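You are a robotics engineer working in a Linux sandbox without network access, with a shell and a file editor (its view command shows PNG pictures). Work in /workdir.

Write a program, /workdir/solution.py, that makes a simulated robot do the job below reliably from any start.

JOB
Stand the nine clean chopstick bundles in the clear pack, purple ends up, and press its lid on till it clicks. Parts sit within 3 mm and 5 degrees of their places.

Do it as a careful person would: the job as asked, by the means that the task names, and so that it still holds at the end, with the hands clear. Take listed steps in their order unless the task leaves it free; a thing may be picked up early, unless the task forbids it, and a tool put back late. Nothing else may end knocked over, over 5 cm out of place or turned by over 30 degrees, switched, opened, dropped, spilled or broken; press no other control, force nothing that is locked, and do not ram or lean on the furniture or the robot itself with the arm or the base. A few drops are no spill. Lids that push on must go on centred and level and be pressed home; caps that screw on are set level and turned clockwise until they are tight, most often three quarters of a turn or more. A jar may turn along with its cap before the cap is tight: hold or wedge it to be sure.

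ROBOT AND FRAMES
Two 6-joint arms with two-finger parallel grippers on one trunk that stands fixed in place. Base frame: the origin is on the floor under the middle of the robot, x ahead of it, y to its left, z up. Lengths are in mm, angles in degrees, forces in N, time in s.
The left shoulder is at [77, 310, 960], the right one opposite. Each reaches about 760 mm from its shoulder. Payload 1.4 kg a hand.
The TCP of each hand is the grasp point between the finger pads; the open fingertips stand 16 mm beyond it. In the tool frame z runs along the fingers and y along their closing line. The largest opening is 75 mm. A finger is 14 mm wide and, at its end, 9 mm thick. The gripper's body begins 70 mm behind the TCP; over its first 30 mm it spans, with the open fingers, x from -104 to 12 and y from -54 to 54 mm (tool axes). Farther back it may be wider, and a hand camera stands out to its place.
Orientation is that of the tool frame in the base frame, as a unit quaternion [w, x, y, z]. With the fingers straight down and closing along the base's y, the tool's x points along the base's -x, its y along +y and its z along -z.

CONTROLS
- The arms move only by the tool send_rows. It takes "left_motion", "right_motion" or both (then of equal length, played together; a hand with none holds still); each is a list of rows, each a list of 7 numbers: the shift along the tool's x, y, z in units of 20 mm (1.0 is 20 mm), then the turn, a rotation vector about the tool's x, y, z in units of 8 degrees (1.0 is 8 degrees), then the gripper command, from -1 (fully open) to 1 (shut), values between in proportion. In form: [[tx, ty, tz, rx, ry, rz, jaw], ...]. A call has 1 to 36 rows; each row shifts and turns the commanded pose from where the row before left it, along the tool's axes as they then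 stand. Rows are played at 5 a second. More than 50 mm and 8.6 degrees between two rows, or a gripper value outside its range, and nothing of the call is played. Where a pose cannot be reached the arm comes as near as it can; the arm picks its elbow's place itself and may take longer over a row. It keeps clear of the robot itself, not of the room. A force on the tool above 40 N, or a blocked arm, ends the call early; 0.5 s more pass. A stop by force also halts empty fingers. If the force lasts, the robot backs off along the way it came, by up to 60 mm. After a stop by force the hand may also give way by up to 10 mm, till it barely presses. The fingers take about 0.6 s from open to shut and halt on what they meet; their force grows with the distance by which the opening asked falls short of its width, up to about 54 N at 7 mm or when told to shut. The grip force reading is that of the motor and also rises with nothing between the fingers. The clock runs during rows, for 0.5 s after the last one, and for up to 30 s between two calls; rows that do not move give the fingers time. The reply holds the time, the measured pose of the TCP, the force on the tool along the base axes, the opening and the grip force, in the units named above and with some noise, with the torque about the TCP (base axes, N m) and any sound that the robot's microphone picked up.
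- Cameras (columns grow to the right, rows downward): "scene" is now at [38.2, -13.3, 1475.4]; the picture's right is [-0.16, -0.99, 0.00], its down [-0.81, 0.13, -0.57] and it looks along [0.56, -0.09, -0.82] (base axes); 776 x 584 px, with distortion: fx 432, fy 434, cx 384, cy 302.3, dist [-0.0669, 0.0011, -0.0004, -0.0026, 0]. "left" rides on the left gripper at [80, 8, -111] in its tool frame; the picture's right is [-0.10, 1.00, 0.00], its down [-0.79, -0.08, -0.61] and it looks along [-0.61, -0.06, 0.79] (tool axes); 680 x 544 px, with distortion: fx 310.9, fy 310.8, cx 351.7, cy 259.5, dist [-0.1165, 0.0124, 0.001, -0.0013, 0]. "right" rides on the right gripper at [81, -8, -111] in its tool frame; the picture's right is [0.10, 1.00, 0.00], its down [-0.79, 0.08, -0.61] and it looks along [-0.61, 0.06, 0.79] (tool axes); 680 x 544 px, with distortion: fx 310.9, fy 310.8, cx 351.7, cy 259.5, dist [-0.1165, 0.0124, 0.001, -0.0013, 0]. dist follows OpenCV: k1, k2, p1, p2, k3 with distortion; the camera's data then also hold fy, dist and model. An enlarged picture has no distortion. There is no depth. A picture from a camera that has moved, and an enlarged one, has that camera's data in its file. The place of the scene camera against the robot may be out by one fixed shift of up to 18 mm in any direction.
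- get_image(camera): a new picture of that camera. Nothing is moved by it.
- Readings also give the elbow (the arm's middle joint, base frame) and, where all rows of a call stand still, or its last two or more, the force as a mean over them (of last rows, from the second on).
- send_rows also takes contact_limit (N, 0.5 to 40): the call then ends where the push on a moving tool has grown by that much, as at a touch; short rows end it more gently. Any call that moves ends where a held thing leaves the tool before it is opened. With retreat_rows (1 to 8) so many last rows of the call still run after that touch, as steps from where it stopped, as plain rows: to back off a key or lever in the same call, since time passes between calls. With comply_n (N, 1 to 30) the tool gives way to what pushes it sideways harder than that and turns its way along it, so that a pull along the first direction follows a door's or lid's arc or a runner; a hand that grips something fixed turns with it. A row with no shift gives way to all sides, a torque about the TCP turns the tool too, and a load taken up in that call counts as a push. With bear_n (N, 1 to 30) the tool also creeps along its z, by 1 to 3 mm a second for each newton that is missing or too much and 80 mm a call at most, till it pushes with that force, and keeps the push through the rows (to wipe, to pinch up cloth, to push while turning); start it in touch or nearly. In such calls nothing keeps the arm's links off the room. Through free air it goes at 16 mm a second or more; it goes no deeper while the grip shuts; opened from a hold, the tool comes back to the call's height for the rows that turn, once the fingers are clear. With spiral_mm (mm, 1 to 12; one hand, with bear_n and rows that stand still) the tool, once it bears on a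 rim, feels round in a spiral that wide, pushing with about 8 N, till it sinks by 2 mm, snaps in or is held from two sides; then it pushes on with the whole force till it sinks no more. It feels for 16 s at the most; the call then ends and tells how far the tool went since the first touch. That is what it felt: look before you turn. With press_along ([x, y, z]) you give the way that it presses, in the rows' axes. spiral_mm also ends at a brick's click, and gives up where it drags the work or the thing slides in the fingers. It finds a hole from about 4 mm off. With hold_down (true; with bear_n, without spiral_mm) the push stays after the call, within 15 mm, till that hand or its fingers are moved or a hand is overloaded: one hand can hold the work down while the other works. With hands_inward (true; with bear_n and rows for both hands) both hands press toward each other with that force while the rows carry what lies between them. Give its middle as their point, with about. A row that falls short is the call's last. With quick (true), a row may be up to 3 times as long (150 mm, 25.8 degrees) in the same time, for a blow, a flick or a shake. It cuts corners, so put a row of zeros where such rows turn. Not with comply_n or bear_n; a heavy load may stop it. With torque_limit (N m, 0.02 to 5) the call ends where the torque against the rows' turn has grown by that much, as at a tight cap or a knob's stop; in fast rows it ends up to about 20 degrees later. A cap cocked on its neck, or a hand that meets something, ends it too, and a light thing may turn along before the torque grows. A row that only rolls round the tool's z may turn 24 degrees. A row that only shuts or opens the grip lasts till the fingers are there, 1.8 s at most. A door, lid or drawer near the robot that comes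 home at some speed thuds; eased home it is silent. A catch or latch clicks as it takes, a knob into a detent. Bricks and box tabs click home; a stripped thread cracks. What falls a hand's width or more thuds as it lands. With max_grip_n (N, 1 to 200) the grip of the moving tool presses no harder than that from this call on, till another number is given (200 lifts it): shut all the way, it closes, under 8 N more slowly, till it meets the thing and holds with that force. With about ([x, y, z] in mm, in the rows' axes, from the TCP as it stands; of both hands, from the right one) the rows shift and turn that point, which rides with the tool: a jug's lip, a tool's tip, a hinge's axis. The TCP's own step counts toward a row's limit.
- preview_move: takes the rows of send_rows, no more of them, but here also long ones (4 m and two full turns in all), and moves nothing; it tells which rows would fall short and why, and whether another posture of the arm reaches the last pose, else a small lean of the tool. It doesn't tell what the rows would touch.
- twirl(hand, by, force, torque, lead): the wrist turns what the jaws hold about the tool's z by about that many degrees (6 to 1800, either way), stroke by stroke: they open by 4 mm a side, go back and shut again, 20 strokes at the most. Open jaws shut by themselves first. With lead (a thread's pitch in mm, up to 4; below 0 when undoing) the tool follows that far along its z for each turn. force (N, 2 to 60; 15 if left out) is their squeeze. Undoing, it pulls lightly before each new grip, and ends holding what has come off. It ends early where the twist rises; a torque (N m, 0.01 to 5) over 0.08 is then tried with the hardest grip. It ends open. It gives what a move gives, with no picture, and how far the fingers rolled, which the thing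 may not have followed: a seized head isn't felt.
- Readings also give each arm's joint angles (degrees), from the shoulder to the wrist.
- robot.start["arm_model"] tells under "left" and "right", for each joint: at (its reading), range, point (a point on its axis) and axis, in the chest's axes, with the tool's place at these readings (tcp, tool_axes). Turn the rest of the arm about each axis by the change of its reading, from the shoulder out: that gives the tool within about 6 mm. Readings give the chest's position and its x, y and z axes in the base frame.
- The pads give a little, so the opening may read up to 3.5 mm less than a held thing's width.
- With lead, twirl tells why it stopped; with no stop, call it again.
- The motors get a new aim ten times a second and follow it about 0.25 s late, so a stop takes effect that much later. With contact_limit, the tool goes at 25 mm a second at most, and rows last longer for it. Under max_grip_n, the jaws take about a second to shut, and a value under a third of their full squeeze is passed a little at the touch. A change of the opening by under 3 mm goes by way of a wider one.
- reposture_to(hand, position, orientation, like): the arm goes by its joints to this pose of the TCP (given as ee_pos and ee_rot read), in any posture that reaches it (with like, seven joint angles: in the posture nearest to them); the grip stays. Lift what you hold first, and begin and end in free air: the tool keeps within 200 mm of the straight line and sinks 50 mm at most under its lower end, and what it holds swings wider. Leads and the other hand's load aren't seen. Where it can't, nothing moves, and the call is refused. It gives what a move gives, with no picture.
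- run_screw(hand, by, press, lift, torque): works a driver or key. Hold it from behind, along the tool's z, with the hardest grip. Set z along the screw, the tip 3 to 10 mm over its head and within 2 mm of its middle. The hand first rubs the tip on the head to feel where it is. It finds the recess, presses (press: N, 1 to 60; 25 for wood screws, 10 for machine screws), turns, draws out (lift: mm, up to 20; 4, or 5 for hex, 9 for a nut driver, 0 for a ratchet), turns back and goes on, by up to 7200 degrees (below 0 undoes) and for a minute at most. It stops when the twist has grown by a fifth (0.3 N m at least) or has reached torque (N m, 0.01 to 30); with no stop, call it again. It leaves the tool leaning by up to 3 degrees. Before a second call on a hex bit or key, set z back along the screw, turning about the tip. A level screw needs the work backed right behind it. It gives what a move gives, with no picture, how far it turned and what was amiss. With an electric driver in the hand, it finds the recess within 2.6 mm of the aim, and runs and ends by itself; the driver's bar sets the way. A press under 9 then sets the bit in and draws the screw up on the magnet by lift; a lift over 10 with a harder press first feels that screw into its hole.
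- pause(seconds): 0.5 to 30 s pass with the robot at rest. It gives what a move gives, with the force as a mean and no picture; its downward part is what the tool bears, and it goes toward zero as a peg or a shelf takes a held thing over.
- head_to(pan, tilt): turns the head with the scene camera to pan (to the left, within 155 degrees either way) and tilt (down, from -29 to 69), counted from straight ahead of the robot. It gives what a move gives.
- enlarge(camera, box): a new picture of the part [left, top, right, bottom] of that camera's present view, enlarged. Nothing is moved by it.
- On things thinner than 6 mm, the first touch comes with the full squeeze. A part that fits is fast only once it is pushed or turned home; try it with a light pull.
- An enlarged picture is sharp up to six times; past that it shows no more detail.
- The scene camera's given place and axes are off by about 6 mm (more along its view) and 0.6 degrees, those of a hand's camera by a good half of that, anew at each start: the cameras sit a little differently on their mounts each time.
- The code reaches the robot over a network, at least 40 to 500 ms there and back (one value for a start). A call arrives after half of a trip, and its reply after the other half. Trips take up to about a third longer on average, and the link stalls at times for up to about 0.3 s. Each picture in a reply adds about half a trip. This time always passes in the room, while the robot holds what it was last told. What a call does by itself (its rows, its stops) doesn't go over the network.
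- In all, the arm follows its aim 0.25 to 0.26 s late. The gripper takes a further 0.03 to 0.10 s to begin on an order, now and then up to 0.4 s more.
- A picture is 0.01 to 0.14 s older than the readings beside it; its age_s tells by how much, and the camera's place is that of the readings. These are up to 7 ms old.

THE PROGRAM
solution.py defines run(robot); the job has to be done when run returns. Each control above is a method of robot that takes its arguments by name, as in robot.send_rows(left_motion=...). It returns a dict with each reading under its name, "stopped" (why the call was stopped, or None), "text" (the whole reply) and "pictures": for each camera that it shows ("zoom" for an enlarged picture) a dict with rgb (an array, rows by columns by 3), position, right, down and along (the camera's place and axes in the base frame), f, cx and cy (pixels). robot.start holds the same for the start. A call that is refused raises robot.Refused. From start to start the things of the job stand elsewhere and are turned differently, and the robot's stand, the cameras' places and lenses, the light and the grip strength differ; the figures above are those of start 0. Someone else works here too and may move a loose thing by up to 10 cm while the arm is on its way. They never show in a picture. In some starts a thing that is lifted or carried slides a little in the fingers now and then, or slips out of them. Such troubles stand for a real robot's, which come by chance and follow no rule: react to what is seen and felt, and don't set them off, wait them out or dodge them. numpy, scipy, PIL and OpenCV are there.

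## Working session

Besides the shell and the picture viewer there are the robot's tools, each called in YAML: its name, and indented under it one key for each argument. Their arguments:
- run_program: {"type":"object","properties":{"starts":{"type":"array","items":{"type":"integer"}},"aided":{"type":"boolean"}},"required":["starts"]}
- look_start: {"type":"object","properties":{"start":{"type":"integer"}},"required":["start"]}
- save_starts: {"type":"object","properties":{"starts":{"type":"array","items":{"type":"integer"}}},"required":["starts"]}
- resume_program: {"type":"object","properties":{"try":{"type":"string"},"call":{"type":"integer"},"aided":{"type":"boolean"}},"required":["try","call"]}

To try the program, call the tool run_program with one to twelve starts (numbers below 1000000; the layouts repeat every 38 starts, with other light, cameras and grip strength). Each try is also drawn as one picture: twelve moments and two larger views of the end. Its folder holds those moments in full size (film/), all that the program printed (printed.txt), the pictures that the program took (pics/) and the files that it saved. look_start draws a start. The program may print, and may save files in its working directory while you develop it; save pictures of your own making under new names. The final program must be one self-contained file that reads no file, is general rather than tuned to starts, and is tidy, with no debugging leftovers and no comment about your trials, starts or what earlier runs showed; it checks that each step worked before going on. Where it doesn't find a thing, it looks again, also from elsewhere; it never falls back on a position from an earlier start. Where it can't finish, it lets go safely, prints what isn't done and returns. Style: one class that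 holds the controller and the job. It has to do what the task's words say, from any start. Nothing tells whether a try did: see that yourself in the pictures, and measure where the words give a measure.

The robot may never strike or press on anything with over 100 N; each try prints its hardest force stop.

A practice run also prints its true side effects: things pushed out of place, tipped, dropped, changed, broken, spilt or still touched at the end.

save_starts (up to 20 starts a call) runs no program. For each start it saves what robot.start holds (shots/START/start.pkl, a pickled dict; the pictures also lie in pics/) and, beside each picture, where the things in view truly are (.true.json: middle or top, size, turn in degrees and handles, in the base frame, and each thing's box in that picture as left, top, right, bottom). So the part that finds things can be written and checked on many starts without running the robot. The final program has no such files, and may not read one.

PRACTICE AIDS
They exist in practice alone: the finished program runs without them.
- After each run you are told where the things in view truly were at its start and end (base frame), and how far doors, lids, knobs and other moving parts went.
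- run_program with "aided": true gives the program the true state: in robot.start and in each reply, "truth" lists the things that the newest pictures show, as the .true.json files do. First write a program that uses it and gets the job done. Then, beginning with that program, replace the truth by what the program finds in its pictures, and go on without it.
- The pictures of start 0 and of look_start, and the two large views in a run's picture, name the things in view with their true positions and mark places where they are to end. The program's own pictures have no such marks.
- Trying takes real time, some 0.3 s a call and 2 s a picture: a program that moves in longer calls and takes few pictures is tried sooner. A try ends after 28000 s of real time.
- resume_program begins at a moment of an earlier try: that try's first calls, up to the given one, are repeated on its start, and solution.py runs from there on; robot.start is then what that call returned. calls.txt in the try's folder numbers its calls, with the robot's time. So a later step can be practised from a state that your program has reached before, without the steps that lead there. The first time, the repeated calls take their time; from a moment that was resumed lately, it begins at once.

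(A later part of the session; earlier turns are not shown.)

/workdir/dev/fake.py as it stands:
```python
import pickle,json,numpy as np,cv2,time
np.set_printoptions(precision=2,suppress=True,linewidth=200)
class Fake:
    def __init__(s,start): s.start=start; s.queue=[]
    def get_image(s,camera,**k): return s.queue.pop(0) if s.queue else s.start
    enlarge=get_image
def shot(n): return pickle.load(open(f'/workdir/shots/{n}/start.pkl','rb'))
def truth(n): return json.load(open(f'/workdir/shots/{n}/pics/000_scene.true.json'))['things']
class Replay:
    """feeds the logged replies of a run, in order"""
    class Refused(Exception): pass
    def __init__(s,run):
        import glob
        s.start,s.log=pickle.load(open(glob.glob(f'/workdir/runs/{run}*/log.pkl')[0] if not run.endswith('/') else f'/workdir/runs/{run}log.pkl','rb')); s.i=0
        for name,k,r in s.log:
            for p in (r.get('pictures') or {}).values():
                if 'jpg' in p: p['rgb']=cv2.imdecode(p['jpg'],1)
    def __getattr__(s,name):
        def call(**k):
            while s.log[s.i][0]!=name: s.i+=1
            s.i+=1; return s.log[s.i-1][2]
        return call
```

```bash
cd /workdir; cat src/h_lid.py src/i_work.py; cat dev/dbg.py dev/exp_h.py dev/mem.py dev/h2.py dev/sv.py
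```

```text
    # ------------------------------------------------------------------ closing the pack

    def over_pack(self, height, aside=0):
        """The lid's pose at a height over the pack, its tab across the rows and its x away from the filling hand."""
        side = SIGN[self.filler]
        return self.where('pack') @ pose([0.6 * aside, aside * side, height], turn(Z * (aside / 5 - 90) * side))

    def closing_dips(self):
        """How far the fingers that hold the tab may dip, if they are to put the lid on."""
        return [dip for dip in (2, 8, 15, 25, 35) if all(
            joints(self.filler, self.over_pack(*place) @ tab_grip(0, dip))[1] > 6
            for place in ((LID_SEAT - 15, 0), (280, 0), (280, 125)))]

    def lid_grips(self):
        """The ways to take the lid, best first, as (hand, its pose in the lid's frame, way out, opening, closes)."""
        T, rise, dips, choices = self.where('lid'), Z * self.rise('lid'), self.closing_dips(), []
        for side, heading, dip, twist in itertools.product(
                SIGN, (0, 90, 180, 270), (2, 8, 15, 25, 35, 50, 65, 80), (0, 10, -10, 20, -20, 30, -30)):
            by_ends, grip = heading % 180 > 0, tab_grip(heading + twist, dip)
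            closing = (T @ grip)[:3, 1]
            out = unit(np.cross(np.cross(closing, Z + 0.3 * T[:3, 2]), closing))
            margin = joints(side, pose([out * 0, out * 50, rise]) @ T @ grip)[1].min()
            if margin > 4 and not (by_ends and abs(twist) > 10):
                closes = side == self.filler and not by_ends and dip in dips
                cost = 60 * (not closes) + 20 * by_ends + abs(twist) + 150 / margin + abs(dip - 12) / 5
                cost += 4 * self.setbacks * self.random.random()
                choices.append((cost, side, grip, out, 75 if by_ends else 36 + abs(twist), closes))
        return [choice[1:] for choice in sorted(choices, key=lambda choice: choice[0])]

    def lid_grip(self):
        """The best of those ways that has room."""
        T, choices = self.where('lid'), self.lid_grips()
        rooms = {(side, opening): self.room(side, ['lid', OTHER[side]], opening)
                 for side, opening in {(choice[0], choice[3]) for choice in choices}}
        for wanted, (side, grip, out, opening, closes) in itertools.product((18, 8, 3), choices):
            if all(rooms[side, opening](pose(out * back) @ T @ grip) > wanted for back in (0, 50)):
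                return side, grip, out, opening, closes
        raise RuntimeError('no hand reaches the lid')

    def look_at_lid(self):
        """Measures the resting lid from the side with a hand's camera."""
        target = carry(self.where('lid'), Z * 85)
        for side in (self.filler, OTHER[self.filler]):
            if self.visit(side, target, (-60, -50, -70, -35), (30, 40, 50), (330, 380, 280)):
                self.doubt('lid', [3, 3, 0, 0, 0, 2])
                shares = self.measure([self.picture(side)], ['lid'], rough=True)['lid']
                return self.check_place('lid', np.mean(list(shares.values()) or 1))

    def pick_lid(self):
        self.look_at_lid()
        side, grip, out, opening, closes = self.lid_grip()
        self.park(OTHER[side])
        self.grip(side, opening)
        self.travel(side, pose(out * 50) @ self.where('lid') @ grip)
        self.doubt('lid', [2, 2, 2, 0, 0, 1])
        shares = self.measure([self.picture(side)], ['lid'], rough=True)['lid']
        self.check_place('lid', max(shares.values(), default=1))
        goal, rise = self.where('lid') @ grip, self.rise('lid')
        for back, step in ((32, 6), (12, 4), (0, 3)):
            self.straight(side, pose(out * back) @ goal, step)
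        self.settle(side, goal, 3, 1)
        self.seize(side, 2 * TAB[0] if opening == 75 else 2 * TAB[1], out * 50)
        self.attach('lid', side)
        self.things['lid']['ready'] = closes
        self.shift(side, Z * (rise + 15))

    def move_lid(self):
        """Stands the lid where the filling hand can take it for closing."""
        dips, side = self.closing_dips(), self.filler
        room = self.room(side, ['lid', *SIGN], 60)
        twists = np.tile([0, 15, -15, 28, -28], 2 * len(dips[:2]))
        grips = np.array([tab_grip(heading + twist, dip) for heading in (0, 180) for dip in dips[:2]
                          for twist in twists[:5]])

        def worth(T):
            return 2 * np.max(np.minimum(20, joints(side, T @ grips)[1] - 6) - abs(twists) / 5)

        def fit(T):
            return any(room(tool) > 18 for tool in (T @ grips)[joints(side, T @ grips)[1] > 6])

        self.set_down('lid', worth, fit)
        self.park(OTHER[side])

    def lid_over_pack(self):
        """Where the middle of the lid's rim is, in the pack's frame."""
        return (inv(self.where('pack')) @ self.where('lid'))[:3, 3]

    def lid_view(self):
        corners = list(itertools.product((-62, 62), (-62, 62), (-12, 175)))
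        return self.picture('scene', carry(self.where('lid'), corners))

    def lid_tool(self, height, aside=0):
        """The filling hand's pose when its lid is at a place over the pack."""
        flip = turn(Z * 180 * (self.held('lid')[2, 0] < 0))
        return self.over_pack(height, aside) @ pose(axes=flip) @ inv(self.held('lid'))

    def sink_lid(self, height, offset):
        """Lowers the lid's rim, upright and over a place, to a height or onto what stops it. Gives where it got."""
        side, lowest = self.filler, np.inf
        while True:
            rim = self.lid_over_pack()[2]
            if rim < lowest - 3:
                lowest, idle, free = rim, 0, self.command[side]
            if rim < height:
                return rim
            if idle >= 20:
                self.glide(side, free, 10)
                return rim
            sink = 20 if PACK_RIM + 45 < rim < 240 and not idle else 5
            lid, aimed = self.where('lid'), pose([*offset, 0]) @ self.lid_tool(rim) @ self.held('lid')
            goal = pose(Z * -sink) @ lid @ nudge(gap(lid, aimed) * ([0.8] * 3 + [0.4] * 3))
            self.straight(side, goal @ inv(self.held('lid')), 3)
            idle += sink

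    def learn_rim(self, height):
        """Corrects the state by the height at which the held lid's rim is felt to be."""
        self.doubt(self.filler + ' play', [2.5] * 3 + [0] * 3)
        T, slopes = self.linearise(lambda: self.where('lid'), ['lid', self.filler, self.filler + ' play'])
        row = np.r_[Z, np.cross(T[:3, 3], Z)] @ slopes
        gain = self.cover @ row / (row @ self.cover @ row + 0.5)
        self.state += gain * height
        self.cover -= np.outer(gain, row @ self.cover)

    def put_lid_on(self):
        """Slides the held lid over the bundles and onto the pack's neck, and lets go of it."""
        side = self.filler
        for offset in [(0, 0), (0, 0), (0, 0), (-2, 0), (2, 0), (0, -2), (0, 2), (-3, -3), (3, 3), (3, -3), (-3, 3)]:
            rim = self.lid_over_pack()
            if norm(rim[:2]) > 25 or rim[2] > 220:
                self.travel(side, self.lid_tool(285, 125))
                shares = self.find_in_hand('lid', [self.picture(side), self.lid_view()])
                self.check_grip('lid', shares.get('near rim', 0) - 0.15)
                self.straight(side, self.lid_tool(285), 12)
            if self.sink_lid(PACK_RIM + 18, offset) > PACK_RIM + 18:
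                self.shift(side, Z * (305 - self.lid_over_pack()[2]), 6)
                continue
            self.doubt('lid', [1.5, 0.5, 1.5, 0.5, 1.5, 0.5])
            self.measure([self.lid_view()], ['lid'])
            rim = self.sink_lid(LID_SEAT + 2, offset)
            if rim < PACK_RIM - 10:
                break
            self.learn_rim(PACK_RIM - rim)
            self.shift(side, Z * 40, 6)
        else:
            raise RuntimeError('the lid does not go onto the pack')
        self.grip(side, 34)
        self.note('lid', 'lid', self.over_pack(LID_SEAT + 2), (0.7, 0.7, 3, 1, 1, 1))
        self.straight(side, pose(Z * 50) @ self.hand(side) @ pose(Z * -20))
        self.park(side)

    def press_lid(self):
        """Presses the lid home with the fingertips on both sides of its tab, step by step harder till it clicks."""
        top, choices = self.over_pack(LID_SEAT + LID_HEIGHT), []
        for side, heading, dip in itertools.product(SIGN, range(-180, 180, 20), range(50, 91, 5)):
            T = top @ pose(axes=pointing(heading, dip)) @ pose(Z * -16)
            margin, twist = joints(side, pose([Z * -40, Z * 50]) @ T)[1].min(), abs((heading + 90) % 180 - 90)
            if margin > 3 and twist <= 20:
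                choices.append((min(margin, 12) + dip / 2 - twist / 2 + 3 * self.setbacks * self.random.random(), side, T))
        if not choices:
            raise RuntimeError('no hand reaches over the lid')
        value, side, T = max(choices, key=lambda choice: choice[0])
        self.grip(side, 34)
        self.travel(side, pose(Z * 50) @ T)
        self.settle(side, pose(Z * 45) @ T, 2)
        self.straight(side, pose(Z * 8) @ T, 6)
        self.settle(side, pose(Z * 6) @ T, 2, 2)
        way, idle = [self.command[side]], np.array(self.reply[side + '_wrist_force'])
        for _ in range(30):
            push = self.reply[side + '_wrist_force'] - idle
            if self.reply['stopped'] or push[2] > (22 if self.clicked else 32):
                break
            error = (T - self.hand(side))[:2, 3]
            self.shift(side, [*0.5 * error + 0.3 * push[:2] * (push[2] > 5), -5], 3, may_stop=True)
            way.append(self.command[side])
        self.glide(side, way[0], 8)
        self.shift(side, Z * 55)
        self.park(side)
        shares = self.measure([self.lid_view()], ['lid'])['lid']
        self.closed = self.clicked and shares.get('near rim', 0) > 0.5 and self.lid_over_pack()[2] < LID_SEAT + 5
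        if not self.closed:
            raise RuntimeError('the lid is not home')

    def find_lid_on_pack(self):
        """Looks for a lid that is nowhere else on the pack, where its rim is hard to tell from the label."""
        self.note('lid', 'lid', self.over_pack(LID_SEAT + 10), (1.5, 1.5, 10, 1.5, 1.5, 1.5))
        shares = self.measure([self.lid_view()], ['lid'], rough=True)['lid']
        if shares.get('near rim', 0) < 0.5 or shares.get('tab', 0) < 0.25:
            del self.things['lid']
            raise RuntimeError('the lid is not found')

    def close(self):
        """Takes the next step with the lid."""
        if 'lid' not in self.things:
            self.find_lid_on_pack()
        rim = self.lid_over_pack()
        if self.things['lid']['hand']:
            self.put_lid_on() if self.things['lid']['ready'] else self.move_lid()
        elif norm(rim[:2]) < 12 and rim[2] < PACK_RIM - 8:
            self.press_lid()
        else:
            self.clicked = False
            self.pick_lid()

    # ------------------------------------------------------------------ the whole job

    def prepare(self):
        """Clears the scene camera's view, finds the things and learns how far off the arms read."""
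        for side in SIGN:
            self.play(side, sweep(side, [joints(side, T)[0] for T in (self.command[side], self.parking(side))]))
        self.find_pack()
        self.find_bundles()
        self.choose_filler()
        self.survey()

    def clear_hands(self, keep_load):
        """Takes the hands away from what they were at, and puts down what they hold unless they are to keep it."""
        self.searching = False
        for side in sorted(SIGN, key=lambda side: len(self.held_by(side))):
            self.relax(side)
            for name in self.held_by(side):
                if self.room(side)(self.hand(side)) < 15:
                    self.shift(side, Z * self.rise(name), may_stop=True)
                if not keep_load or self.things[name]['askew']:
                    self.set_down(name)
            if not self.held_by(side):
                self.grip(side, max(self.opening[side], 38))
                if self.room(side)(self.hand(side)) < 25:
                    self.straight(side, pose(Z * 30) @ self.hand(side) @ pose(Z * -35), 15, may_stop=True)
                self.park(side)

    def recover(self):
        """After a setback: clears the hands and, if they are empty, looks afresh."""
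        self.clear_hands(keep_load=self.setbacks % 3)
        if not self.held_by(*SIGN):
            if len(self.named('standing')) < 9:
                self.count_cell()
            self.survey()

    def attempt(self, step):
        """Takes a step, and tells whether it went without a setback."""
        try:
            step()
        except (RuntimeError, ValueError, LookupError, self.robot.Refused) as trouble:
            print('Setback: %s.' % trouble)
            self.setbacks += 1
            return False
        return True

    def work(self):
        """Does the job step by step, and recovers from setbacks as long as it makes headway."""
        smooth = True
        while not self.closed and self.setbacks < PATIENCE:
            if 'pack' not in self.things:
                smooth = self.attempt(self.prepare)
            elif not smooth:
                smooth = self.attempt(self.recover)
            else:
                smooth = self.attempt(self.fill if len(self.named('standing')) < 9 else self.close)
        if self.closed:
            print('Done: nine bundles stand in the pack and the lid has clicked home.')
        else:
            any(self.attempt(partial(self.clear_hands, keep_load=False)) for _ in range(3))
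            print('Not done: %d of nine bundles stand in the pack, and the lid is not home.'
                  % len(self.named('standing')))


def run(robot):
    Packer(robot).work()


import pickle, time
np.set_printoptions(precision=1, suppress=True, linewidth=200)
class Tap:
    """records every call"""
    def __init__(s, robot): s.robot=robot; s.start=robot.start; s.Refused=robot.Refused; s.n=0; s.log=[]; s.truth=robot.start.get('truth')
    def __getattr__(s, name):
        def call(**k):
            r=getattr(s.robot,name)(**k); s.n+=1; s.log.append((name,k,r))
            if r.get('truth'): s.truth=r['truth']
            return r
        return call
    def save(s):
        for name,k,r in s.log:
            for p in (r.get('pictures') or {}).values(): p['jpg']=cv2.imencode('.jpg',np.asarray(p.pop('rgb')),[1,96])[1]
        pickle.dump((s.start,s.log),open('log.pkl','wb'))
class Dbg(Packer):
    debug=[]; notes=[]; shots=0
    def say(self,*a): self.notes.append(' '.join([str(self.robot.n)]+[str(x) for x in a]))
    def flush(self): pickle.dump(self.snaps,open('snaps.pkl','wb')); open('notes.txt','w').write('\n'.join(self.notes)+'\n')
    def picture(self,camera,around=None):
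        v=super().picture(camera,around); v['rgb']=np.asarray(list(self.robot.log[-1][2]['pictures'].values())[0]['rgb']); v['n']=self.robot.n; return v
    def measure(self,views,names,*a,**k):
        before={n:self.where(n) for n in names}
        r=super().measure(views,names,*a,**k)
        f=lambda d:' '.join('%s%d'%(k[:2],min(9,v*10)) for k,v in sorted(d.items()))
        if len(names)==1: self.say('measure',[v['camera'] for v in views],names[0],f(r[names[0]]),'moved',gap(before[names[0]],self.where(names[0])))
        else: self.say('measure',[v['camera'] for v in views],'|'.join(n[-2:].strip()+':'+''.join('%d'%min(9,v*10) for k,v in sorted(r[n].items())) for n in names))
        for v in views: cv2.imwrite('o_%03d.jpg'%v['n'],self.overlay(v,names))
        return r
    def snap(self,tag):
        import copy
        self.snaps.append((tag,self.robot.n,copy.deepcopy({k:v for k,v in self.__dict__.items() if k not in('robot','whole','reply','snaps','recover')}),self.robot.truth))
    snaps=[]
    def look_around(self):
        v=super().look_around(); self.snap(('looked',[x['n'] for x in v],[x['eye'] for x in v])); return v
    def survey(self):
        super().survey(); self.snap(('surveyed',)); p=self.where('pack')[:3,3]
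        for n in self.resting()+self.named('spoilt'):
            if self.things[n].get('stray') or self.things[n]['kind']=='spoilt': self.say('   ',n,self.things[n]['kind'],self.where(n)[:3,3]-p,'z',(self.where(n)[:3,2]*100).round())
        self.say('surveyed',len(self.named('bundle')),'+',len(self.named('standing')))
    def overlay(self,view,names,file=None,k=2):
        im=cv2.resize(view['rgb'][...,::-1].copy(),None,fx=k,fy=k,interpolation=cv2.INTER_CUBIC)
        for s in self.sightings([view],names):
            for p in project(view,s['eye'],s['points']):
                cv2.circle(im,tuple(np.int32((p*k+(k-1)/2)*16).tolist()),36,(0,0,255) if s['is_line'] else (0,170,0),-1,cv2.LINE_AA,4)
        if file: cv2.imwrite(file,im)
        return im

import builtins, traceback, sys
def instrument(P):
    def show(*a):
        builtins.print('[%d]'%P.robot.n,*a); P.say('>>>',*a)
        e=sys.exc_info()[1]
        if e is not None and not isinstance(e,RuntimeError): builtins.print(traceback.format_exc())
    globals()['print']=show
def run(robot):
    t=Tap(robot); P=Dbg(t); instrument(P)
    try: P.work()
    finally: P.flush(); t.save()
import resource,tracemalloc
rss=lambda:resource.getrusage(0).ru_maxrss//1024
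from sv import *
print('imports',rss())
st,log,snaps=load(sys.argv[1]); i=int(sys.argv[2]); log=[e if n+1 in snaps[i][0][1] else None for n,e in enumerate(log)]; tracemalloc.start(); P,views=restore(snaps[i],log); P.look_around=lambda:views
print('views',tracemalloc.get_traced_memory()[0]>>20)
for f in 'clues candidates likeness measure hunt'.split():
    def wrap(g,f=f):
        def h(*a,**k):
            r=g(*a,**k); r=list(r) if f=='candidates' else r
            c,p=tracemalloc.get_traced_memory(); peaks[f]=max(peaks.get(f,0),p>>20); tracemalloc.reset_peak(); return r
        return h
    setattr(P,f,wrap(getattr(P,f)))
peaks={}; t=time.process_time(); P.survey(); print(peaks,'%.1fs'%(time.process_time()-t),rss()); print([(n,P.things[n]['kind'],P.where(n)[:3,3].round(1).tolist()) for n in P.things if P.things[n].get('stray')])
from sv import *
from multiprocessing import Pool
import glob
def cases(run):
    st,log,snaps=load(run); out=[]; last=None
    for i,s in enumerate(snaps):
        if s[0][0]=='looked' and i:
            tr=sorted({tuple(t['centre']) for n in s[0][1] for t in log[n-1][2].get('truth',[]) if t['name'] in('chopstick bundle','clear lid')})
            if tr!=last or not tr: out.append((run,i))
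            last=tr
    return out
def one(a):
    run,i=a; st,log,snaps=load(run); P,views=restore(snaps[i],log); P.look_around=lambda:views; o=[]
    tr={tuple(t['centre']):t for v in views for t in v['truth'] or []}
    tp=[t['centre'] for e in log for t in e[2].get('truth') or [] if t['name']=='clear pack']
    pk=P.where('pack')[:3,3]; off=np.r_[pk[:2]-tp[0][:2],0] if tp else 0*pk
    old={n:id(t) for n,t in P.things.items()}; keep=dict(P.things); cand=P.candidates
    def cands(clues,kind,count):
        C=np.array(list(cand(clues,kind,count))); v=P.likeness(partial(evidence,clues),kind,pk,C); g=grain(clues,C)*(kind!='lid'); k=np.argsort(-v-g)[:3]
        o.append('   %s cands '%kind+' | '.join('%s %.2f%+.2f'%((C[j,:3,3]-pk).round().astype(int).tolist(),v[j],g[j]) for j in k)); return C
    P.candidates=cands; t0=time.time(); P.survey()
    for n in P.named('lid','bundle','spoilt'):
        if id(P.things[n])!=old.get(n):
            T=thing_solids(P.things[n]['kind'],P.where(n))[0][0]; c=T[:3,3]-off+(T[:3,2]*16 if n=='lid' else 0); z=T[:3,2]
            t=min(tr.values(),key=lambda t:norm(c-t['centre'])) if tr else dict(centre=c,name='',tilt=0,yaw=0)
            o.append('  %s %s %s err %s tilt %d/%d yaw %d/%d'%(P.things[n]['kind'],t['name'][:3],(T[:3,3]-pk).round(),(c-t['centre']).round(),np.degrees(np.arccos(z[2])),t['tilt'],(np.degrees(np.arctan2(z[1],z[0]))+90)%180,t['yaw']%180)+(' stains %.2f'%P.stains(views,n) if n!='lid' else ''))
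    print(run,i,'call',snaps[i][1],'%.0fs'%(time.time()-t0),len(P.named('bundle','standing')),'lid' in P.things,'\n'+'\n'.join(o),flush=True)
if __name__=='__main__':
    A=[]
    for a in sys.argv[1:]:
        if ':' in a: A.append((a.split(':')[0],int(a.split(':')[1])))
        else: A+=[c for r in sorted(glob.glob('/workdir/runs/'+a+'*')) for c in cases(r.split('/')[-1])]
    Pool(2).map(one,A,1)
"""offline replay of surveys from snaps.pkl"""
from fake import *
from sol import *
import sys,copy
class Off(Packer):
    def __init__(s): pass
def load(run):
    st,log=pickle.load(open(f'/workdir/runs/{run}/log.pkl','rb')); snaps=pickle.load(open(f'/workdir/runs/{run}/snaps.pkl','rb'))
    return st,log,snaps
def mkview(log,n,eye=None):
    name,k,r=log[n-1]; key,shot=list(r['pictures'].items())[0]; rgb=cv2.imdecode(shot['jpg'],1)
    v=dict(layers(rgb),camera=k['camera'],pose=camera_pose(shot),focal=[shot['f'],shot.get('fy',shot['f'])],centre=[shot['cx'],shot['cy']],dist=shot.get('dist',np.zeros(4)),rgb=rgb,n=n,truth=r.get('truth'))
    if eye is not None: v['eye']=eye
    return v
def restore(snap,log):
    tag,n,d,tr=snap; P=Off(); P.__dict__.update(copy.deepcopy(d))
    views=[mkview(log,i,e) for i,e in zip(tag[1],tag[2])] if tag[0]=='looked' else None
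    if views: P.whole=views[0]
    return P,views
def draw(view,P,solids,col=(0,200,0),k=2,im=None):
    if im is None: im=cv2.resize(view['rgb'][...,::-1].copy(),None,fx=k,fy=k,interpolation=cv2.INTER_CUBIC)
    for T,h in solids:
        C=np.array(list(itertools.product((-1,1),repeat=3)))
        px=project(view,view['eye'],carry(T,C*h))*k
        for i,j in itertools.combinations(range(8),2):
            if np.abs(C[i]-C[j]).sum()==2: cv2.line(im,tuple(np.int32(px[i]).tolist()),tuple(np.int32(px[j]).tolist()),col,1,cv2.LINE_AA)
    return im
def crop(view,im,point,k=2,r=250):
    c=project(view,view['eye'],point)*k; x,y=np.int32(np.clip(c,r,[im.shape[1]-r,im.shape[0]-r])); return im[y-r:y+r,x-r:x+r]
```

```bash
cd /workdir; ls runs | tail -30; ls runs/030_start150 | head -8; sed -n 1,400p runs/030_start150/notes.txt | awk '$1>=285 && $1<=345' | cut -c1-220; cat dev/shot.py dev/mont.py dev/calls.py
```

```text
023_start99
024_start77
025_start77
026_start39
026_start4
027_start0
027_start21
027_start33
027_start7
028_start1
028_start16
028_start2
028_start21
028_start23
028_start26
028_start33
028_start7
029_start0
030_start116
030_start120
030_start127
030_start131
030_start132
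030_start134
030_start136
030_start139
030_start146
030_start148
030_start149
030_start150
calls.txt
film
film.png
log.pkl
notes.txt
o_005.jpg
o_006.jpg
o_007.jpg
291 measure ['right', 'scene'] bundle 2 ba7 cu2 moved [-1.6  0.1  0.6  0.   1.9  0. ]
291 measure ['right', 'scene'] bundle 2 ba8 cu2 moved [-1.7  0.   0.6  0.   2.   0. ]
302 measure ['left', 'scene'] bundle 2 ba0 cu1 to1 moved [-4.1 -0.7 -1.4  0.4 -2.2  0. ]
302 measure ['left', 'scene'] bundle 2 ba0 cu1 to1 moved [-34.7  -3.8  -8.4   2.4 -18.   -0. ]
302 >>> Setback: the bundle is not seen in the hand.
319 measure ['left'] ck:9|2:001|6:999|8:5|9:9|id:99
321 measure ['left'] ck:9|2:000|6:499|8:|9:|id:999
323 measure ['left'] ck:9|2:000|6:|8:|9:|id:998
325 measure ['left'] ck:9|2:000|6:|8:|9:8|id:897
329 measure ['right'] ck:9|2:0|6:9|8:999|9:999|id:59
331 measure ['right'] ck:9|2:|6:|8:799|9:699|id:998
333 measure ['right'] ck:9|2:0|6:|8:999|9:99|id:997
335 measure ['right'] ck:9|2:0|6:9|8:|9:|id:998
336 measure ['scene', 'left', 'left', 'left', 'left', 'right', 'right', 'right', 'right'] bundle 0 ba8 cu8 si5 moved [-7.8  0.7 -0.4  1.  -0.3  2.8]
336     lid lid [231.3   0.3  -0.4] z [ -0.   0. 100.]
336     bundle 0 bundle [-106.6  121.9   11.9] z [100.   3.   1.]
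336     bundle 7 spoilt [  48.2 -170.8   12.1] z [-100.    1.    0.]
336 surveyed 4 + 5
339 measure ['right'] ck:9|6:3|8:|9:|id:|0:975
from sv import *
from mont import mont
run=sys.argv[1]; st,log,snaps=load(run); ims=[]
for n in map(int,sys.argv[4:]):
    name,k,r=log[n-1]; s=list(r['pictures'].values())[0]; im=cv2.imdecode(s['jpg'],1)[...,::-1].copy(); cv2.putText(im,'%d %s'%(n,k['camera']),(5,25),0,0.8,(0,255,255),2); ims.append(im)
mont(ims,'/workdir/pics/m.png',int(sys.argv[2]),int(sys.argv[3]))
import sys,cv2,numpy as np
def mont(files,out,cols=2,w=776):
    ims=[]
    for f in files:
        im=cv2.imread(f) if isinstance(f,str) else f
        h=int(w*0.76); s=min(w/im.shape[1],h/im.shape[0])
        im=cv2.resize(im,None,fx=s,fy=s,interpolation=cv2.INTER_AREA if s<1 else cv2.INTER_CUBIC)
        c=np.zeros((h,w,3),np.uint8); c[:im.shape[0],:im.shape[1]]=im[:h,:w]
        if isinstance(f,str): cv2.putText(c,'/'.join(f.split('/')[-3::2])[-30:],(4,16),0,0.5,(0,255,255),1)
        ims.append(c)
    while len(ims)%cols: ims.append(np.zeros_like(ims[0]))
    cv2.imwrite(out,np.vstack([np.hstack(ims[i:i+cols]) for i in range(0,len(ims),cols)]))
if __name__=='__main__':
    mont(sys.argv[3:],'/workdir/pics/m.png',int(sys.argv[1]),int(sys.argv[2]))
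from fake import *
from sol import *
import sys
st,log=pickle.load(open(f'../runs/{sys.argv[1]}/log.pkl','rb'))
a,b=int(sys.argv[2]),int(sys.argv[3]) if len(sys.argv)>3 else None
for i,(n,k,r) in list(enumerate(log,1))[a:b]:
    if n in('get_image','enlarge'): print(i,n,k); continue
    sides=[s for s in SIGN if s+'_motion' in k] or list(SIGN); o=[]
    for s in sides:
        T=pose(r[s+'_ee_pos'],Rotation.from_quat(np.roll(r[s+'_ee_rot'],-1)).as_matrix())
        o+=[s[0],len(k.get(s+'_motion',[])),np.round(T[:3,3],1).tolist(),'q',joints(s,T)[0].round().astype(int).tolist(),'w',r[s+'_gripper_width'],'F',r[s+'_wrist_force']]
    x={a:b for a,b in k.items() if 'motion' not in a}
    ex=[l for l in r['text'].split('\n') if not l.startswith(('left_','right_','chest','head','time','left joints','right joints'))]
    print(i,'%.0fs'%r['time'],*o,x or '',*ex)
```

```bash
cd /workdir/dev; export OMP_NUM_THREADS=1 OPENBLAS_NUM_THREADS=1; python3 calls.py 030_start150 291 316 | cut -c1-250; python3 shot.py 030_start150 2 680 290 291 300 302
```

```text
292 938s r 5 [567.6, 2.2, 1114.7] q [18, 37, 94, -66, 64, -66] w 59.8 F [-1.3, 0.2, 0.0] 
293 940s r 1 [572.1, 2.5, 1112.7] q [18, 37, 94, -63, 64, -68] w 59.8 F [2.1, 0.4, -0.5] 
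294 941s r 1 [570.7, 1.8, 1118.5] q [18, 36, 94, -63, 64, -68] w 59.8 F [0.2, 0.3, -0.6] 
295 944s r 3 [570.6, 1.3, 1121.5] q [18, 36, 94, -64, 63, -68] w 25.0 F [0.5, -0.5, 0.9] 
296 946s l 3 [473.4, 14.0, 1126.1] q [-15, 25, 84, 0, -67, -65] w 54.8 F [0.3, -0.7, 0.9] 
297 948s l 3 [467.6, 65.8, 1135.3] q [-9, 22, 85, 8, -73, -58] w 54.8 F [2.3, 0.3, 0.8] 
298 954s l 21 [245.7, 485.6, 1030.3] q [45, -10, 102, 68, -3, 12] w 54.8 F [0.0, -0.1, -1.4] 
299 962s r 24 [444.4, 53.2, 971.4] q [45, 16, 110, -11, -12, 10] w 24.9 F [0.9, 0.1, -0.1]  heard: thud
300 enlarge {'camera': 'scene', 'box': [190, 54, 359, 181]}
301 969s l 19 [491.7, 137.6, 1156.5] q [-2, 6, 93, 7, -57, -10] w 59.8 F [0.3, 0.6, -0.5] 
302 get_image {'camera': 'left'}
303 976s l 0 [492.0, 138.2, 1157.0] q [-2, 6, 93, 7, -57, -10] w 59.8 F [0.3, 0.2, 0.6] r 0 [443.6, 53.3, 971.3] q [46, 16, 111, -11, -12, 11] w 24.9 F [0.6, 0.5, 0.5] {'hand': 'left', 'position': [491.1709364047367, 138.3410788139112, 1156.533073126
304 978s l 3 [492.0, 138.1, 1157.0] q [-2, 6, 93, 8, -57, -9] w 59.8 F [-0.4, 0.2, 0.0] 
305 983s l 20 [247.9, 487.2, 1032.3] q [45, -10, 102, 67, -3, 12] w 59.8 F [0.4, -0.7, 0.2] 
306 985s l 0 [247.9, 487.2, 1032.4] q [45, -10, 102, 67, -3, 12] w 59.8 F [0.0, -0.5, -0.5] r 0 [442.9, 53.0, 970.0] q [46, 16, 111, -11, -12, 10] w 24.9 F [-0.5, -0.4, 0.0] {'hand': 'right', 'position': [443.3, 53.3, 971.3], 'like': [45.6, 16.1, 0.0
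307 995s r 18 [354.4, 23.3, 839.1] q [44, 51, 63, 67, 0, 44] w 24.9 F [-0.6, -0.9, -0.6] 
308 997s r 5 [355.6, 25.1, 805.7] q [44, 54, 66, 62, 0, 44] w 24.9 F [-2.4, -0.8, -0.1] 
309 1000s r 5 [354.7, 24.6, 788.7] q [44, 55, 67, 59, 1, 44] w 24.9 F [-1.1, -0.4, 0.2] 
310 1002s r 3 [354.8, 24.9, 787.9] q [43, 55, 67, 59, 1, 44] w 42.8 F [-0.9, 0.1, 0.5] 
311 1005s r 8 [351.1, 19.0, 843.5] q [43, 52, 61, 70, 1, 44] w 42.8 F [0.0, 0.9, -0.2] 
312 1007s r 3 [351.2, 19.2, 843.5] q [43, 52, 61, 70, 1, 44] w 42.8 F [-0.1, 0.1, 0.4] 
313 1009s r 5 [355.1, 20.7, 914.5] q [43, 52, 46, 86, 1, 44] w 42.8 F [-0.3, -2.4, -0.2] 
314 1018s r 28 [246.6, -477.0, 1027.0] q [-42, -9, 102, 69, 0, -6] w 42.8 F [0.3, 0.3, -0.5] 
315 enlarge {'camera': 'scene', 'box': [339, 208, 469, 306]}
316 get_image {'camera': 'scene'}Traceback (most recent call last):
  File "/workdir/dev/shot.py", line 5, in <module>
    name,k,r=log[n-1]; s=list(r['pictures'].values())[0]; im=cv2.imdecode(s['jpg'],1)[...,::-1].copy(); cv2.putText(im,'%d %s'%(n,k['camera']),(5,25),0,0.8,(0,255,255),2); ims.append(im)
                         ~~~~~~~~~~~~~~~~~~~~~~~~~~~~^^^
IndexError: list index out of range
```

View /workdir/pics/m.png

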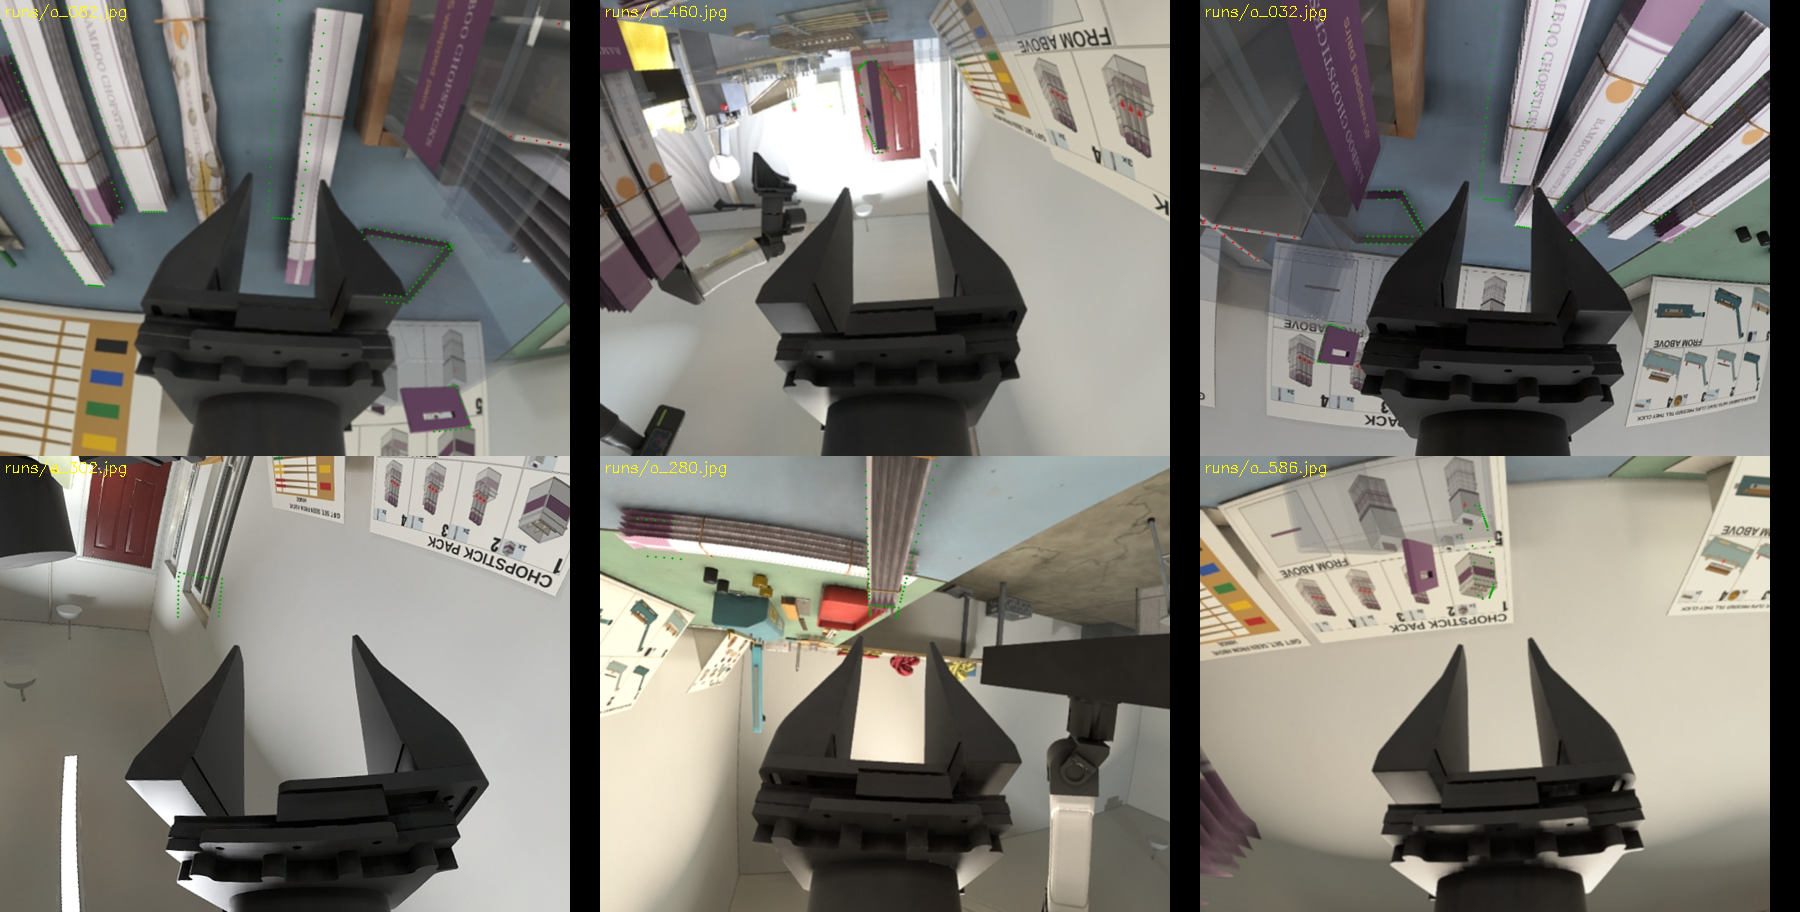

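```bash
cd /workdir/dev; export OMP_NUM_THREADS=1 OPENBLAS_NUM_THREADS=1; python3 calls.py 030_start150 284 292 | cut -c1-250; python3 mont.py 3 600 ../runs/030_start150/o_289.jpg ../runs/030_start150/o_291.jpg ../runs/030_start150/o_300.jpg ../runs/030_start150/o_302.jpg ../runs/030_start150/o_316.jpg ../runs/030_start150/o_319.jpg
```

```text
285 910s l 4 [481.8, 181.7, 763.7] q [-15, 48, 86, 35, 2, -11] w 37.9 F [0.1, -0.2, 0.5] 
286 913s l 3 [481.9, 181.8, 763.4] q [-15, 48, 86, 35, 2, -11] w 24.7 F [-0.2, 0.3, 1.5] 
287 915s l 4 [475.6, 184.3, 814.7] q [-15, 43, 82, 45, 2, -11] w 24.7 F [-0.8, -0.3, -1.0] 
288 921s l 19 [474.3, 15.3, 1120.5] q [-15, 25, 85, 0, -67, -65] w 24.7 F [0.7, 0.2, -1.0] 
289 enlarge {'camera': 'scene', 'box': [253, 148, 435, 285]}
290 931s r 35 [568.5, -49.5, 1115.9] q [11, 37, 96, -77, 71, -57] w 59.8 F [-0.6, -0.3, 0.3] 
291 get_image {'camera': 'right'}
292 938s r 5 [567.6, 2.2, 1114.7] q [18, 37, 94, -66, 64, -66] w 59.8 F [-1.3, 0.2, 0.0] 
```

View /workdir/pics/m.png

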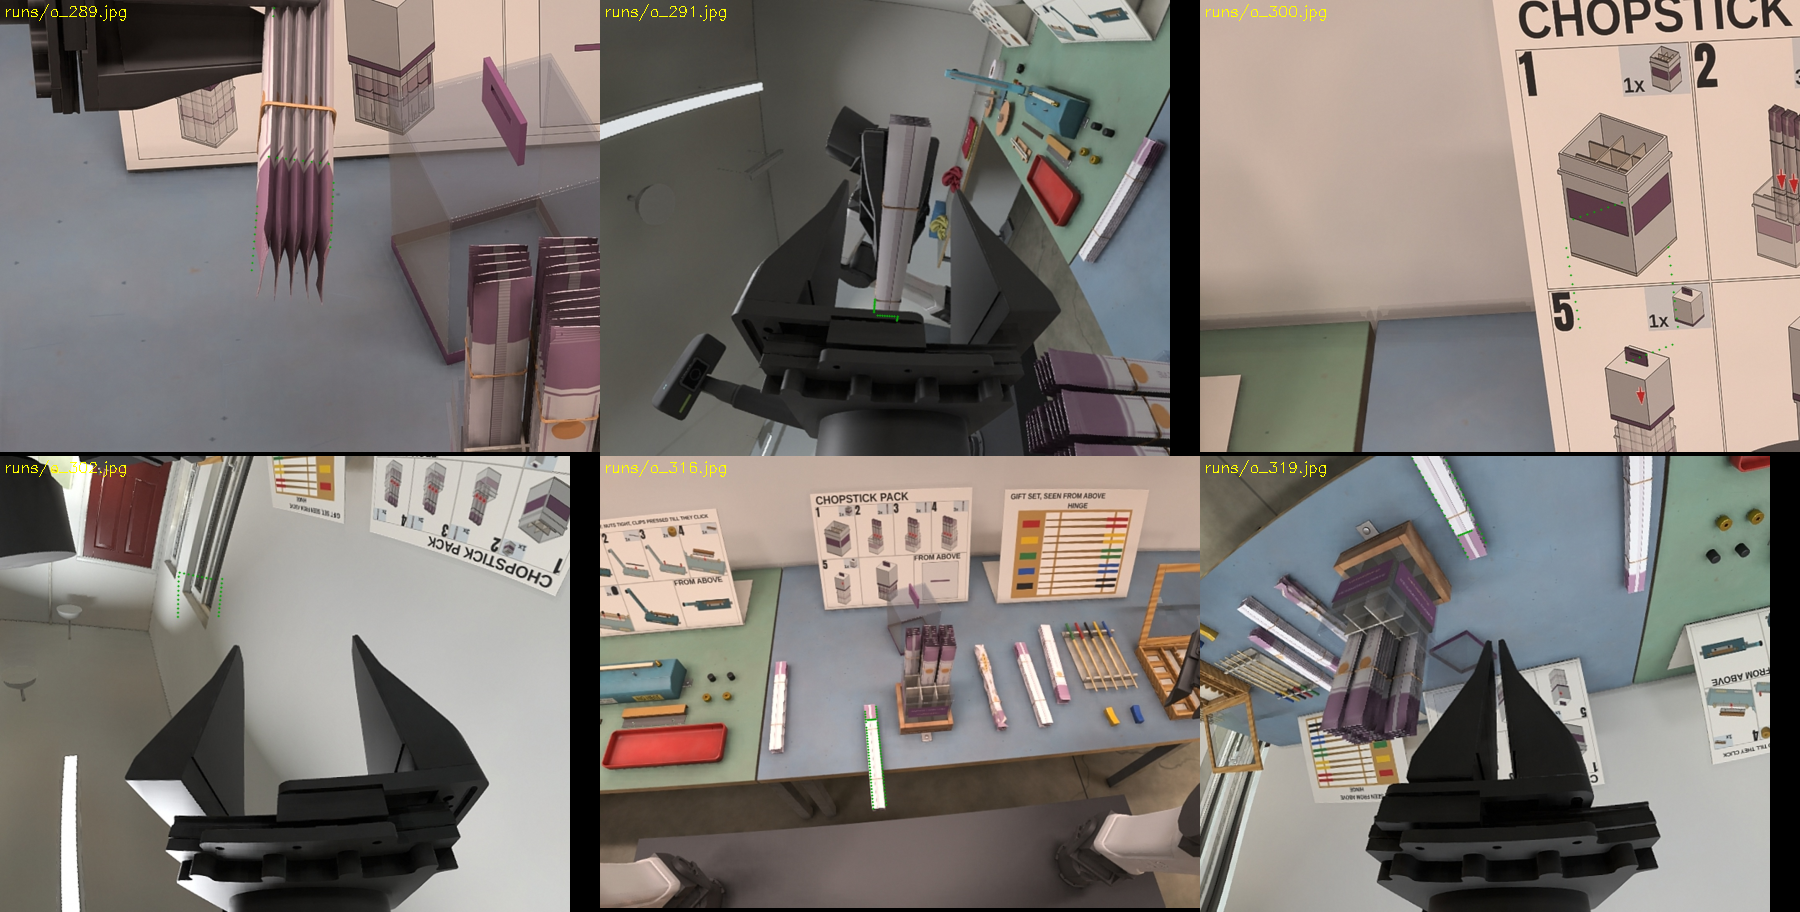

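```bash
cd /workdir/runs; for d in 02[0-9]_* 030_*; do if [ -f $d/printed.txt ]; then echo "$d: $(tr '\n' '|' < $d/printed.txt | sed 's/Setback: //g' | cut -c1-330)"; fi; done
```

```text
020_start4: TROUBLE the lid is not home|
021_start39: a bundle is not where it was.|a bundle is not where it was.|a move was stopped: stopped in row 9 (right hand): the arm was blocked; the commanded pose is now the measured one.|a bundle is not where it was.|a bundle is not where it was.|a bundle is not where it was.|a bundle is not where it was.|a bundle is not where it was.|clos
021_start43: a move was stopped: stopped in row 3 (left hand): the arm was blocked; the commanded pose is now the measured one.|a move was stopped: stopped in row 3 (left hand): the arm was blocked; the commanded pose is now the measured one.|a move was stopped: stopped in row 3 (left hand): the arm was blocked; the commanded pose is now the
021_start46: the lid is not where it was.|the lid is not where it was.|the lid is not where it was.|the lid is not where it was.|the lid is not where it was.|the lid is not where it was.|the lid is not where it was.|the lid is not where it was.|closed False 9|
021_start49: closed True 9|
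021_start53: the bundle is not seen in the hand.|TROUBLE a move was stopped: stopped in row 1 (left hand): the held thing left the tool; the commanded pose is now the measured one|
021_start57: the lid is not seen in the hand.|a move was stopped: stopped in row 1 (left hand): the held thing left the tool; the commanded pose is now the measured one.|the lid is not seen in the hand.|the lid is not seen in the hand.|the lid is not seen in the hand.|the lid is not seen in the hand.|the lid is not seen in the hand.|the lid 
021_start62: a move was stopped: stopped in row 17 (left hand): the held thing left the tool; the commanded pose is now the measured one.|no clean bundle is found.|no clean bundle is found.|no clean bundle is found.|no clean bundle is found.|no clean bundle is found.|no clean bundle is found.|no clean bundle is found.|closed False 8|
021_start66: a bundle is not where it was.|a bundle is not where it was.|a bundle is not where it was.|no clean bundle is found.|no clean bundle is found.|no clean bundle is found.|no clean bundle is found.|no clean bundle is found.|closed False 8|
022_start39: 
023_start107: T 1 no clean bundle is found|T 2 no clean bundle is found|T 3 no clean bundle is found|T 4 the lid is not where it was|
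023_start77: T 0 a bundle is not where it was|T 1 a bundle is not where it was|T 2 a bundle is not where it was|T 3 a bundle is not where it was|
023_start79: T 1 no clean bundle is found|T 2 no clean bundle is found|T 3 no clean bundle is found|T 4 the lid is not where it was|
023_start80: T 1 no clean bundle is found|T 2 no clean bundle is found|T 3 no clean bundle is found|
023_start84: T 4 the lid is not where it was|
023_start88: T 1 no clean bundle is found|T 2 no clean bundle is found|T 3 no clean bundle is found|T 4 the lid is not where it was|
023_start89: T 1 no clean bundle is found|T 2 no clean bundle is found|T 3 no clean bundle is found|
023_start99: T 1 no clean bundle is found|T 2 no clean bundle is found|T 3 no clean bundle is found|T 4 the lid is not where it was|
025_start77: 
026_start39: the bundle is not where it was.|closed True 9|
026_start4: closed True 9|
027_start0: [89] DROP bundle 3 [164.7 -88.5 303.7] [0.8 0.  0.6]|[89] dropped.|[178] DROP bundle 0 [ 80.1 180.  199.2] [-0.4  0.9 -0.3]|[178] dropped.|[337] DROP bundle 4 [  45.8 -177.3  214.3] [0.1 0.4 0.9]|[337] dropped.|[405] the bundle is not where it was.|[488] the left hand missed.|[499] the left hand missed.|[513] the left hand misse
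027_start21: [136] DROP bundle 1 [ 77.3 -18.5 372.7] [0.7 0.2 0.7]|[136] dropped.|[170] the bundle slipped out of the fingers.|[268] DROP bundle 4 [168.9 -39.3 425.7] [-0.9 -0.1  0.3]|[268] dropped.|[357] DROP bundle 3 [ 35.9 145.9 325. ] [-1.   0.2  0.1]|[357] dropped.|[554] no hand reaches a bundle.|[578] no hand reaches a bundle.|[602] no
027_start33: [83] DROP bundle 4 [140.7  39.6 350.5] [0.3 0.7 0.7]|[83] dropped.|[314] DROP bundle 0 [ 12.6 142.2 357.8] [-0.7  0.1  0.7]|[314] dropped.|[399] DROP bundle 8 [ 25.8  53.  304.1] [0.9 0.2 0.3]|[399] dropped.|[527] DROP bundle 0 [ 26.4 100.2  75.1] [ 1.   0.1 -0. ]|[527] dropped.|[594] no hand reaches a bundle.|[618] no hand reac
027_start7: [51] DROP bundle 1 [ 13.  -89.1 292.8] [-0. -0.  1.]|[51] dropped.|[79] the bundle is not where it was.|[107] the bundle is not where it was.|[143] the right hand missed.|[177] the right hand missed.|[219] the left hand missed.|[222] there is no room to put the bundle down.|[223] there is no room to put the bundle down.|[224] th
028_start1: [79] DROP bundle 4 [ 105.2 -311.8  229.5] [ 0.7 -0.1  0.7]|[79] dropped.|[149] the bundle is not where it was.|[177] the bundle is not where it was.|[205] the bundle is not where it was.|[351] DROP bundle 2 [ 84.5 140.  323.9] [-0.5  0.3  0.8]|[351] dropped.|[499] DROP bundle 6 [ 11.4 131.5 313.6] [-0.2  0.1  1. ]|[499] dropped.
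028_start16: [80] DROP bundle 2 [ 117.3 -108.3  107.2] [0.9 0.1 0.3]|[80] dropped.|[261] DROP bundle 6 [179.5 -26.  360.8] [-0.1  0.4  0.9]|[261] dropped.|[382] DROP bundle 8 [ 57.3 184.  352.9] [0.5 0.  0.9]|[382] dropped.|[524] DROP bundle 9 [   7.6 -154.2  336.3] [0.2 0.3 0.9]|[524] dropped.|[600] DROP lid [ 38.2  69.2 283.7] [0. 0. 1.]|[
028_start2: [215] DROP bundle 1 [  71.5 -161.7  215.8] [-0.   0.5  0.9]|[215] dropped.|[322] DROP bundle 0 [ -9.5  -5.  272.8] [0. 0. 1.]|[322] dropped.|[350] the bundle is not where it was.|[605] DROP lid [ -8.4  -1.  138.8] [0. 0. 1.]|[605] dropped.|[629] the lid is not found.|[652] the lid is not found.|[714] Done: nine bundles stand in 
028_start21: [135] DROP bundle 1 [171.7 -20.9 362.9] [0.6 0.  0.8]|[135] dropped.|[218] a move was stopped in row 30 (left hand): the force on the tool passed its limit at 43 N (the readings are from after the stop); the commanded pose is now the measured one.|[233] DROP bundle 4 [107.1 -44.8 320.8] [-0.8 -0.2  0.6]|[233] dropped.|[321] DROP
028_start23: [134] DROP bundle 0 [ 31.6 232.5 133.2] [-1.  -0.1  0.2]|[134] dropped.|[238] DROP bundle 6 [107.7 -16.4 323.4] [-0.5 -0.2  0.8]|[238] dropped.|[415] the left hand missed.|[429] the left hand missed.|[635] the bundle does not go into its cell.|[745] DROP bundle 8 [-33.6  -1.1 288.9] [ 0. -0.  1.]|[745] dropped.|[789] DROP bundle
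028_start26: [163] DROP bundle 0 [ 40.5  68.2 296.7] [-0.  0.  1.]|[163] dropped.|[264] the bundle is not seen in the hand.|[268] DROP bundle 6 [-76.2 108.8 356.7] [-1.   0.3  0.2]|[268] dropped.|[397] DROP bundle 7 [ 91.  -58.3 375.5] [0.6 0.3 0.7]|[397] dropped.|[425] the bundle is not where it was.|[454] the bundle is not where it was.|[6
028_start33: [51] the left arm finds no free way.|[89] DROP bundle 4 [ 28.    5.2 294.4] [0.9 0.4 0.2]|[89] dropped.|[289] DROP bundle 5 [ 90.2 -94.2 365.6] [-0.2  0.4  0.9]|[289] dropped.|[377] DROP bundle 8 [111.3 -60.3 431.1] [ 0.6 -0.2  0.7]|[377] dropped.|[432] the bundle slipped out of the fingers.|[566] DROP bundle 0 [ 156.  -133.9   
028_start7: [73] DROP bundle 0 [ 18.5  28.5 259.2] [-0. -0.  1.]|[73] dropped.|[120] DROP bundle 1 [ 66.6 103.  297.5] [ 0.  -0.2  1. ]|[120] dropped.|[252] DROP bundle 2 [-14.  -58.8 393.1] [-0.7 -0.1  0.7]|[252] dropped.|[504] DROP bundle 9 [158.8  98.  350.6] [ 0.5 -0.5  0.7]|[504] dropped.|[572] the lid is not where it was.|[602] the li
029_start0: ['stopped', 'text', 'time', 'left_ee_pos', 'left_ee_rot', 'left_wrist_force', 'left_wrist_torque', 'left_gripper_width', 'left_gripper_force', 'left_joint angles', 'left_elbow', 'right_ee_pos', 'right_ee_rot', 'right_wrist_force', 'right_wrist_torque', 'right_gripper_width', 'right_gripper_force', 'right_joint angles', 'right_el
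030_start116: 
030_start120: 
030_start127: 
030_start131: [389] the bundle slipped out of the fingers.|[478] no clean bundle is found.|[525] the bundle is not seen in the hand.|[687] Done: nine bundles stand in the pack and the lid has clicked home.|
030_start132: 
030_start134: 
030_start136: [250] the bundle slipped out of the fingers.|[280] the bundle is not where it was.|[311] the bundle is not where it was.|[586] the lid is not where it was.|[732] Done: nine bundles stand in the pack and the lid has clicked home.|
030_start139: 
030_start146: 
030_start148: 
030_start149: [82] the bundle is not where it was.|[460] the lid is not where it was.|[573] Done: nine bundles stand in the pack and the lid has clicked home.|
030_start150: [32] the bundle is not where it was.|[302] the bundle is not seen in the hand.|[587] Done: nine bundles stand in the pack and the lid has clicked home.|
```

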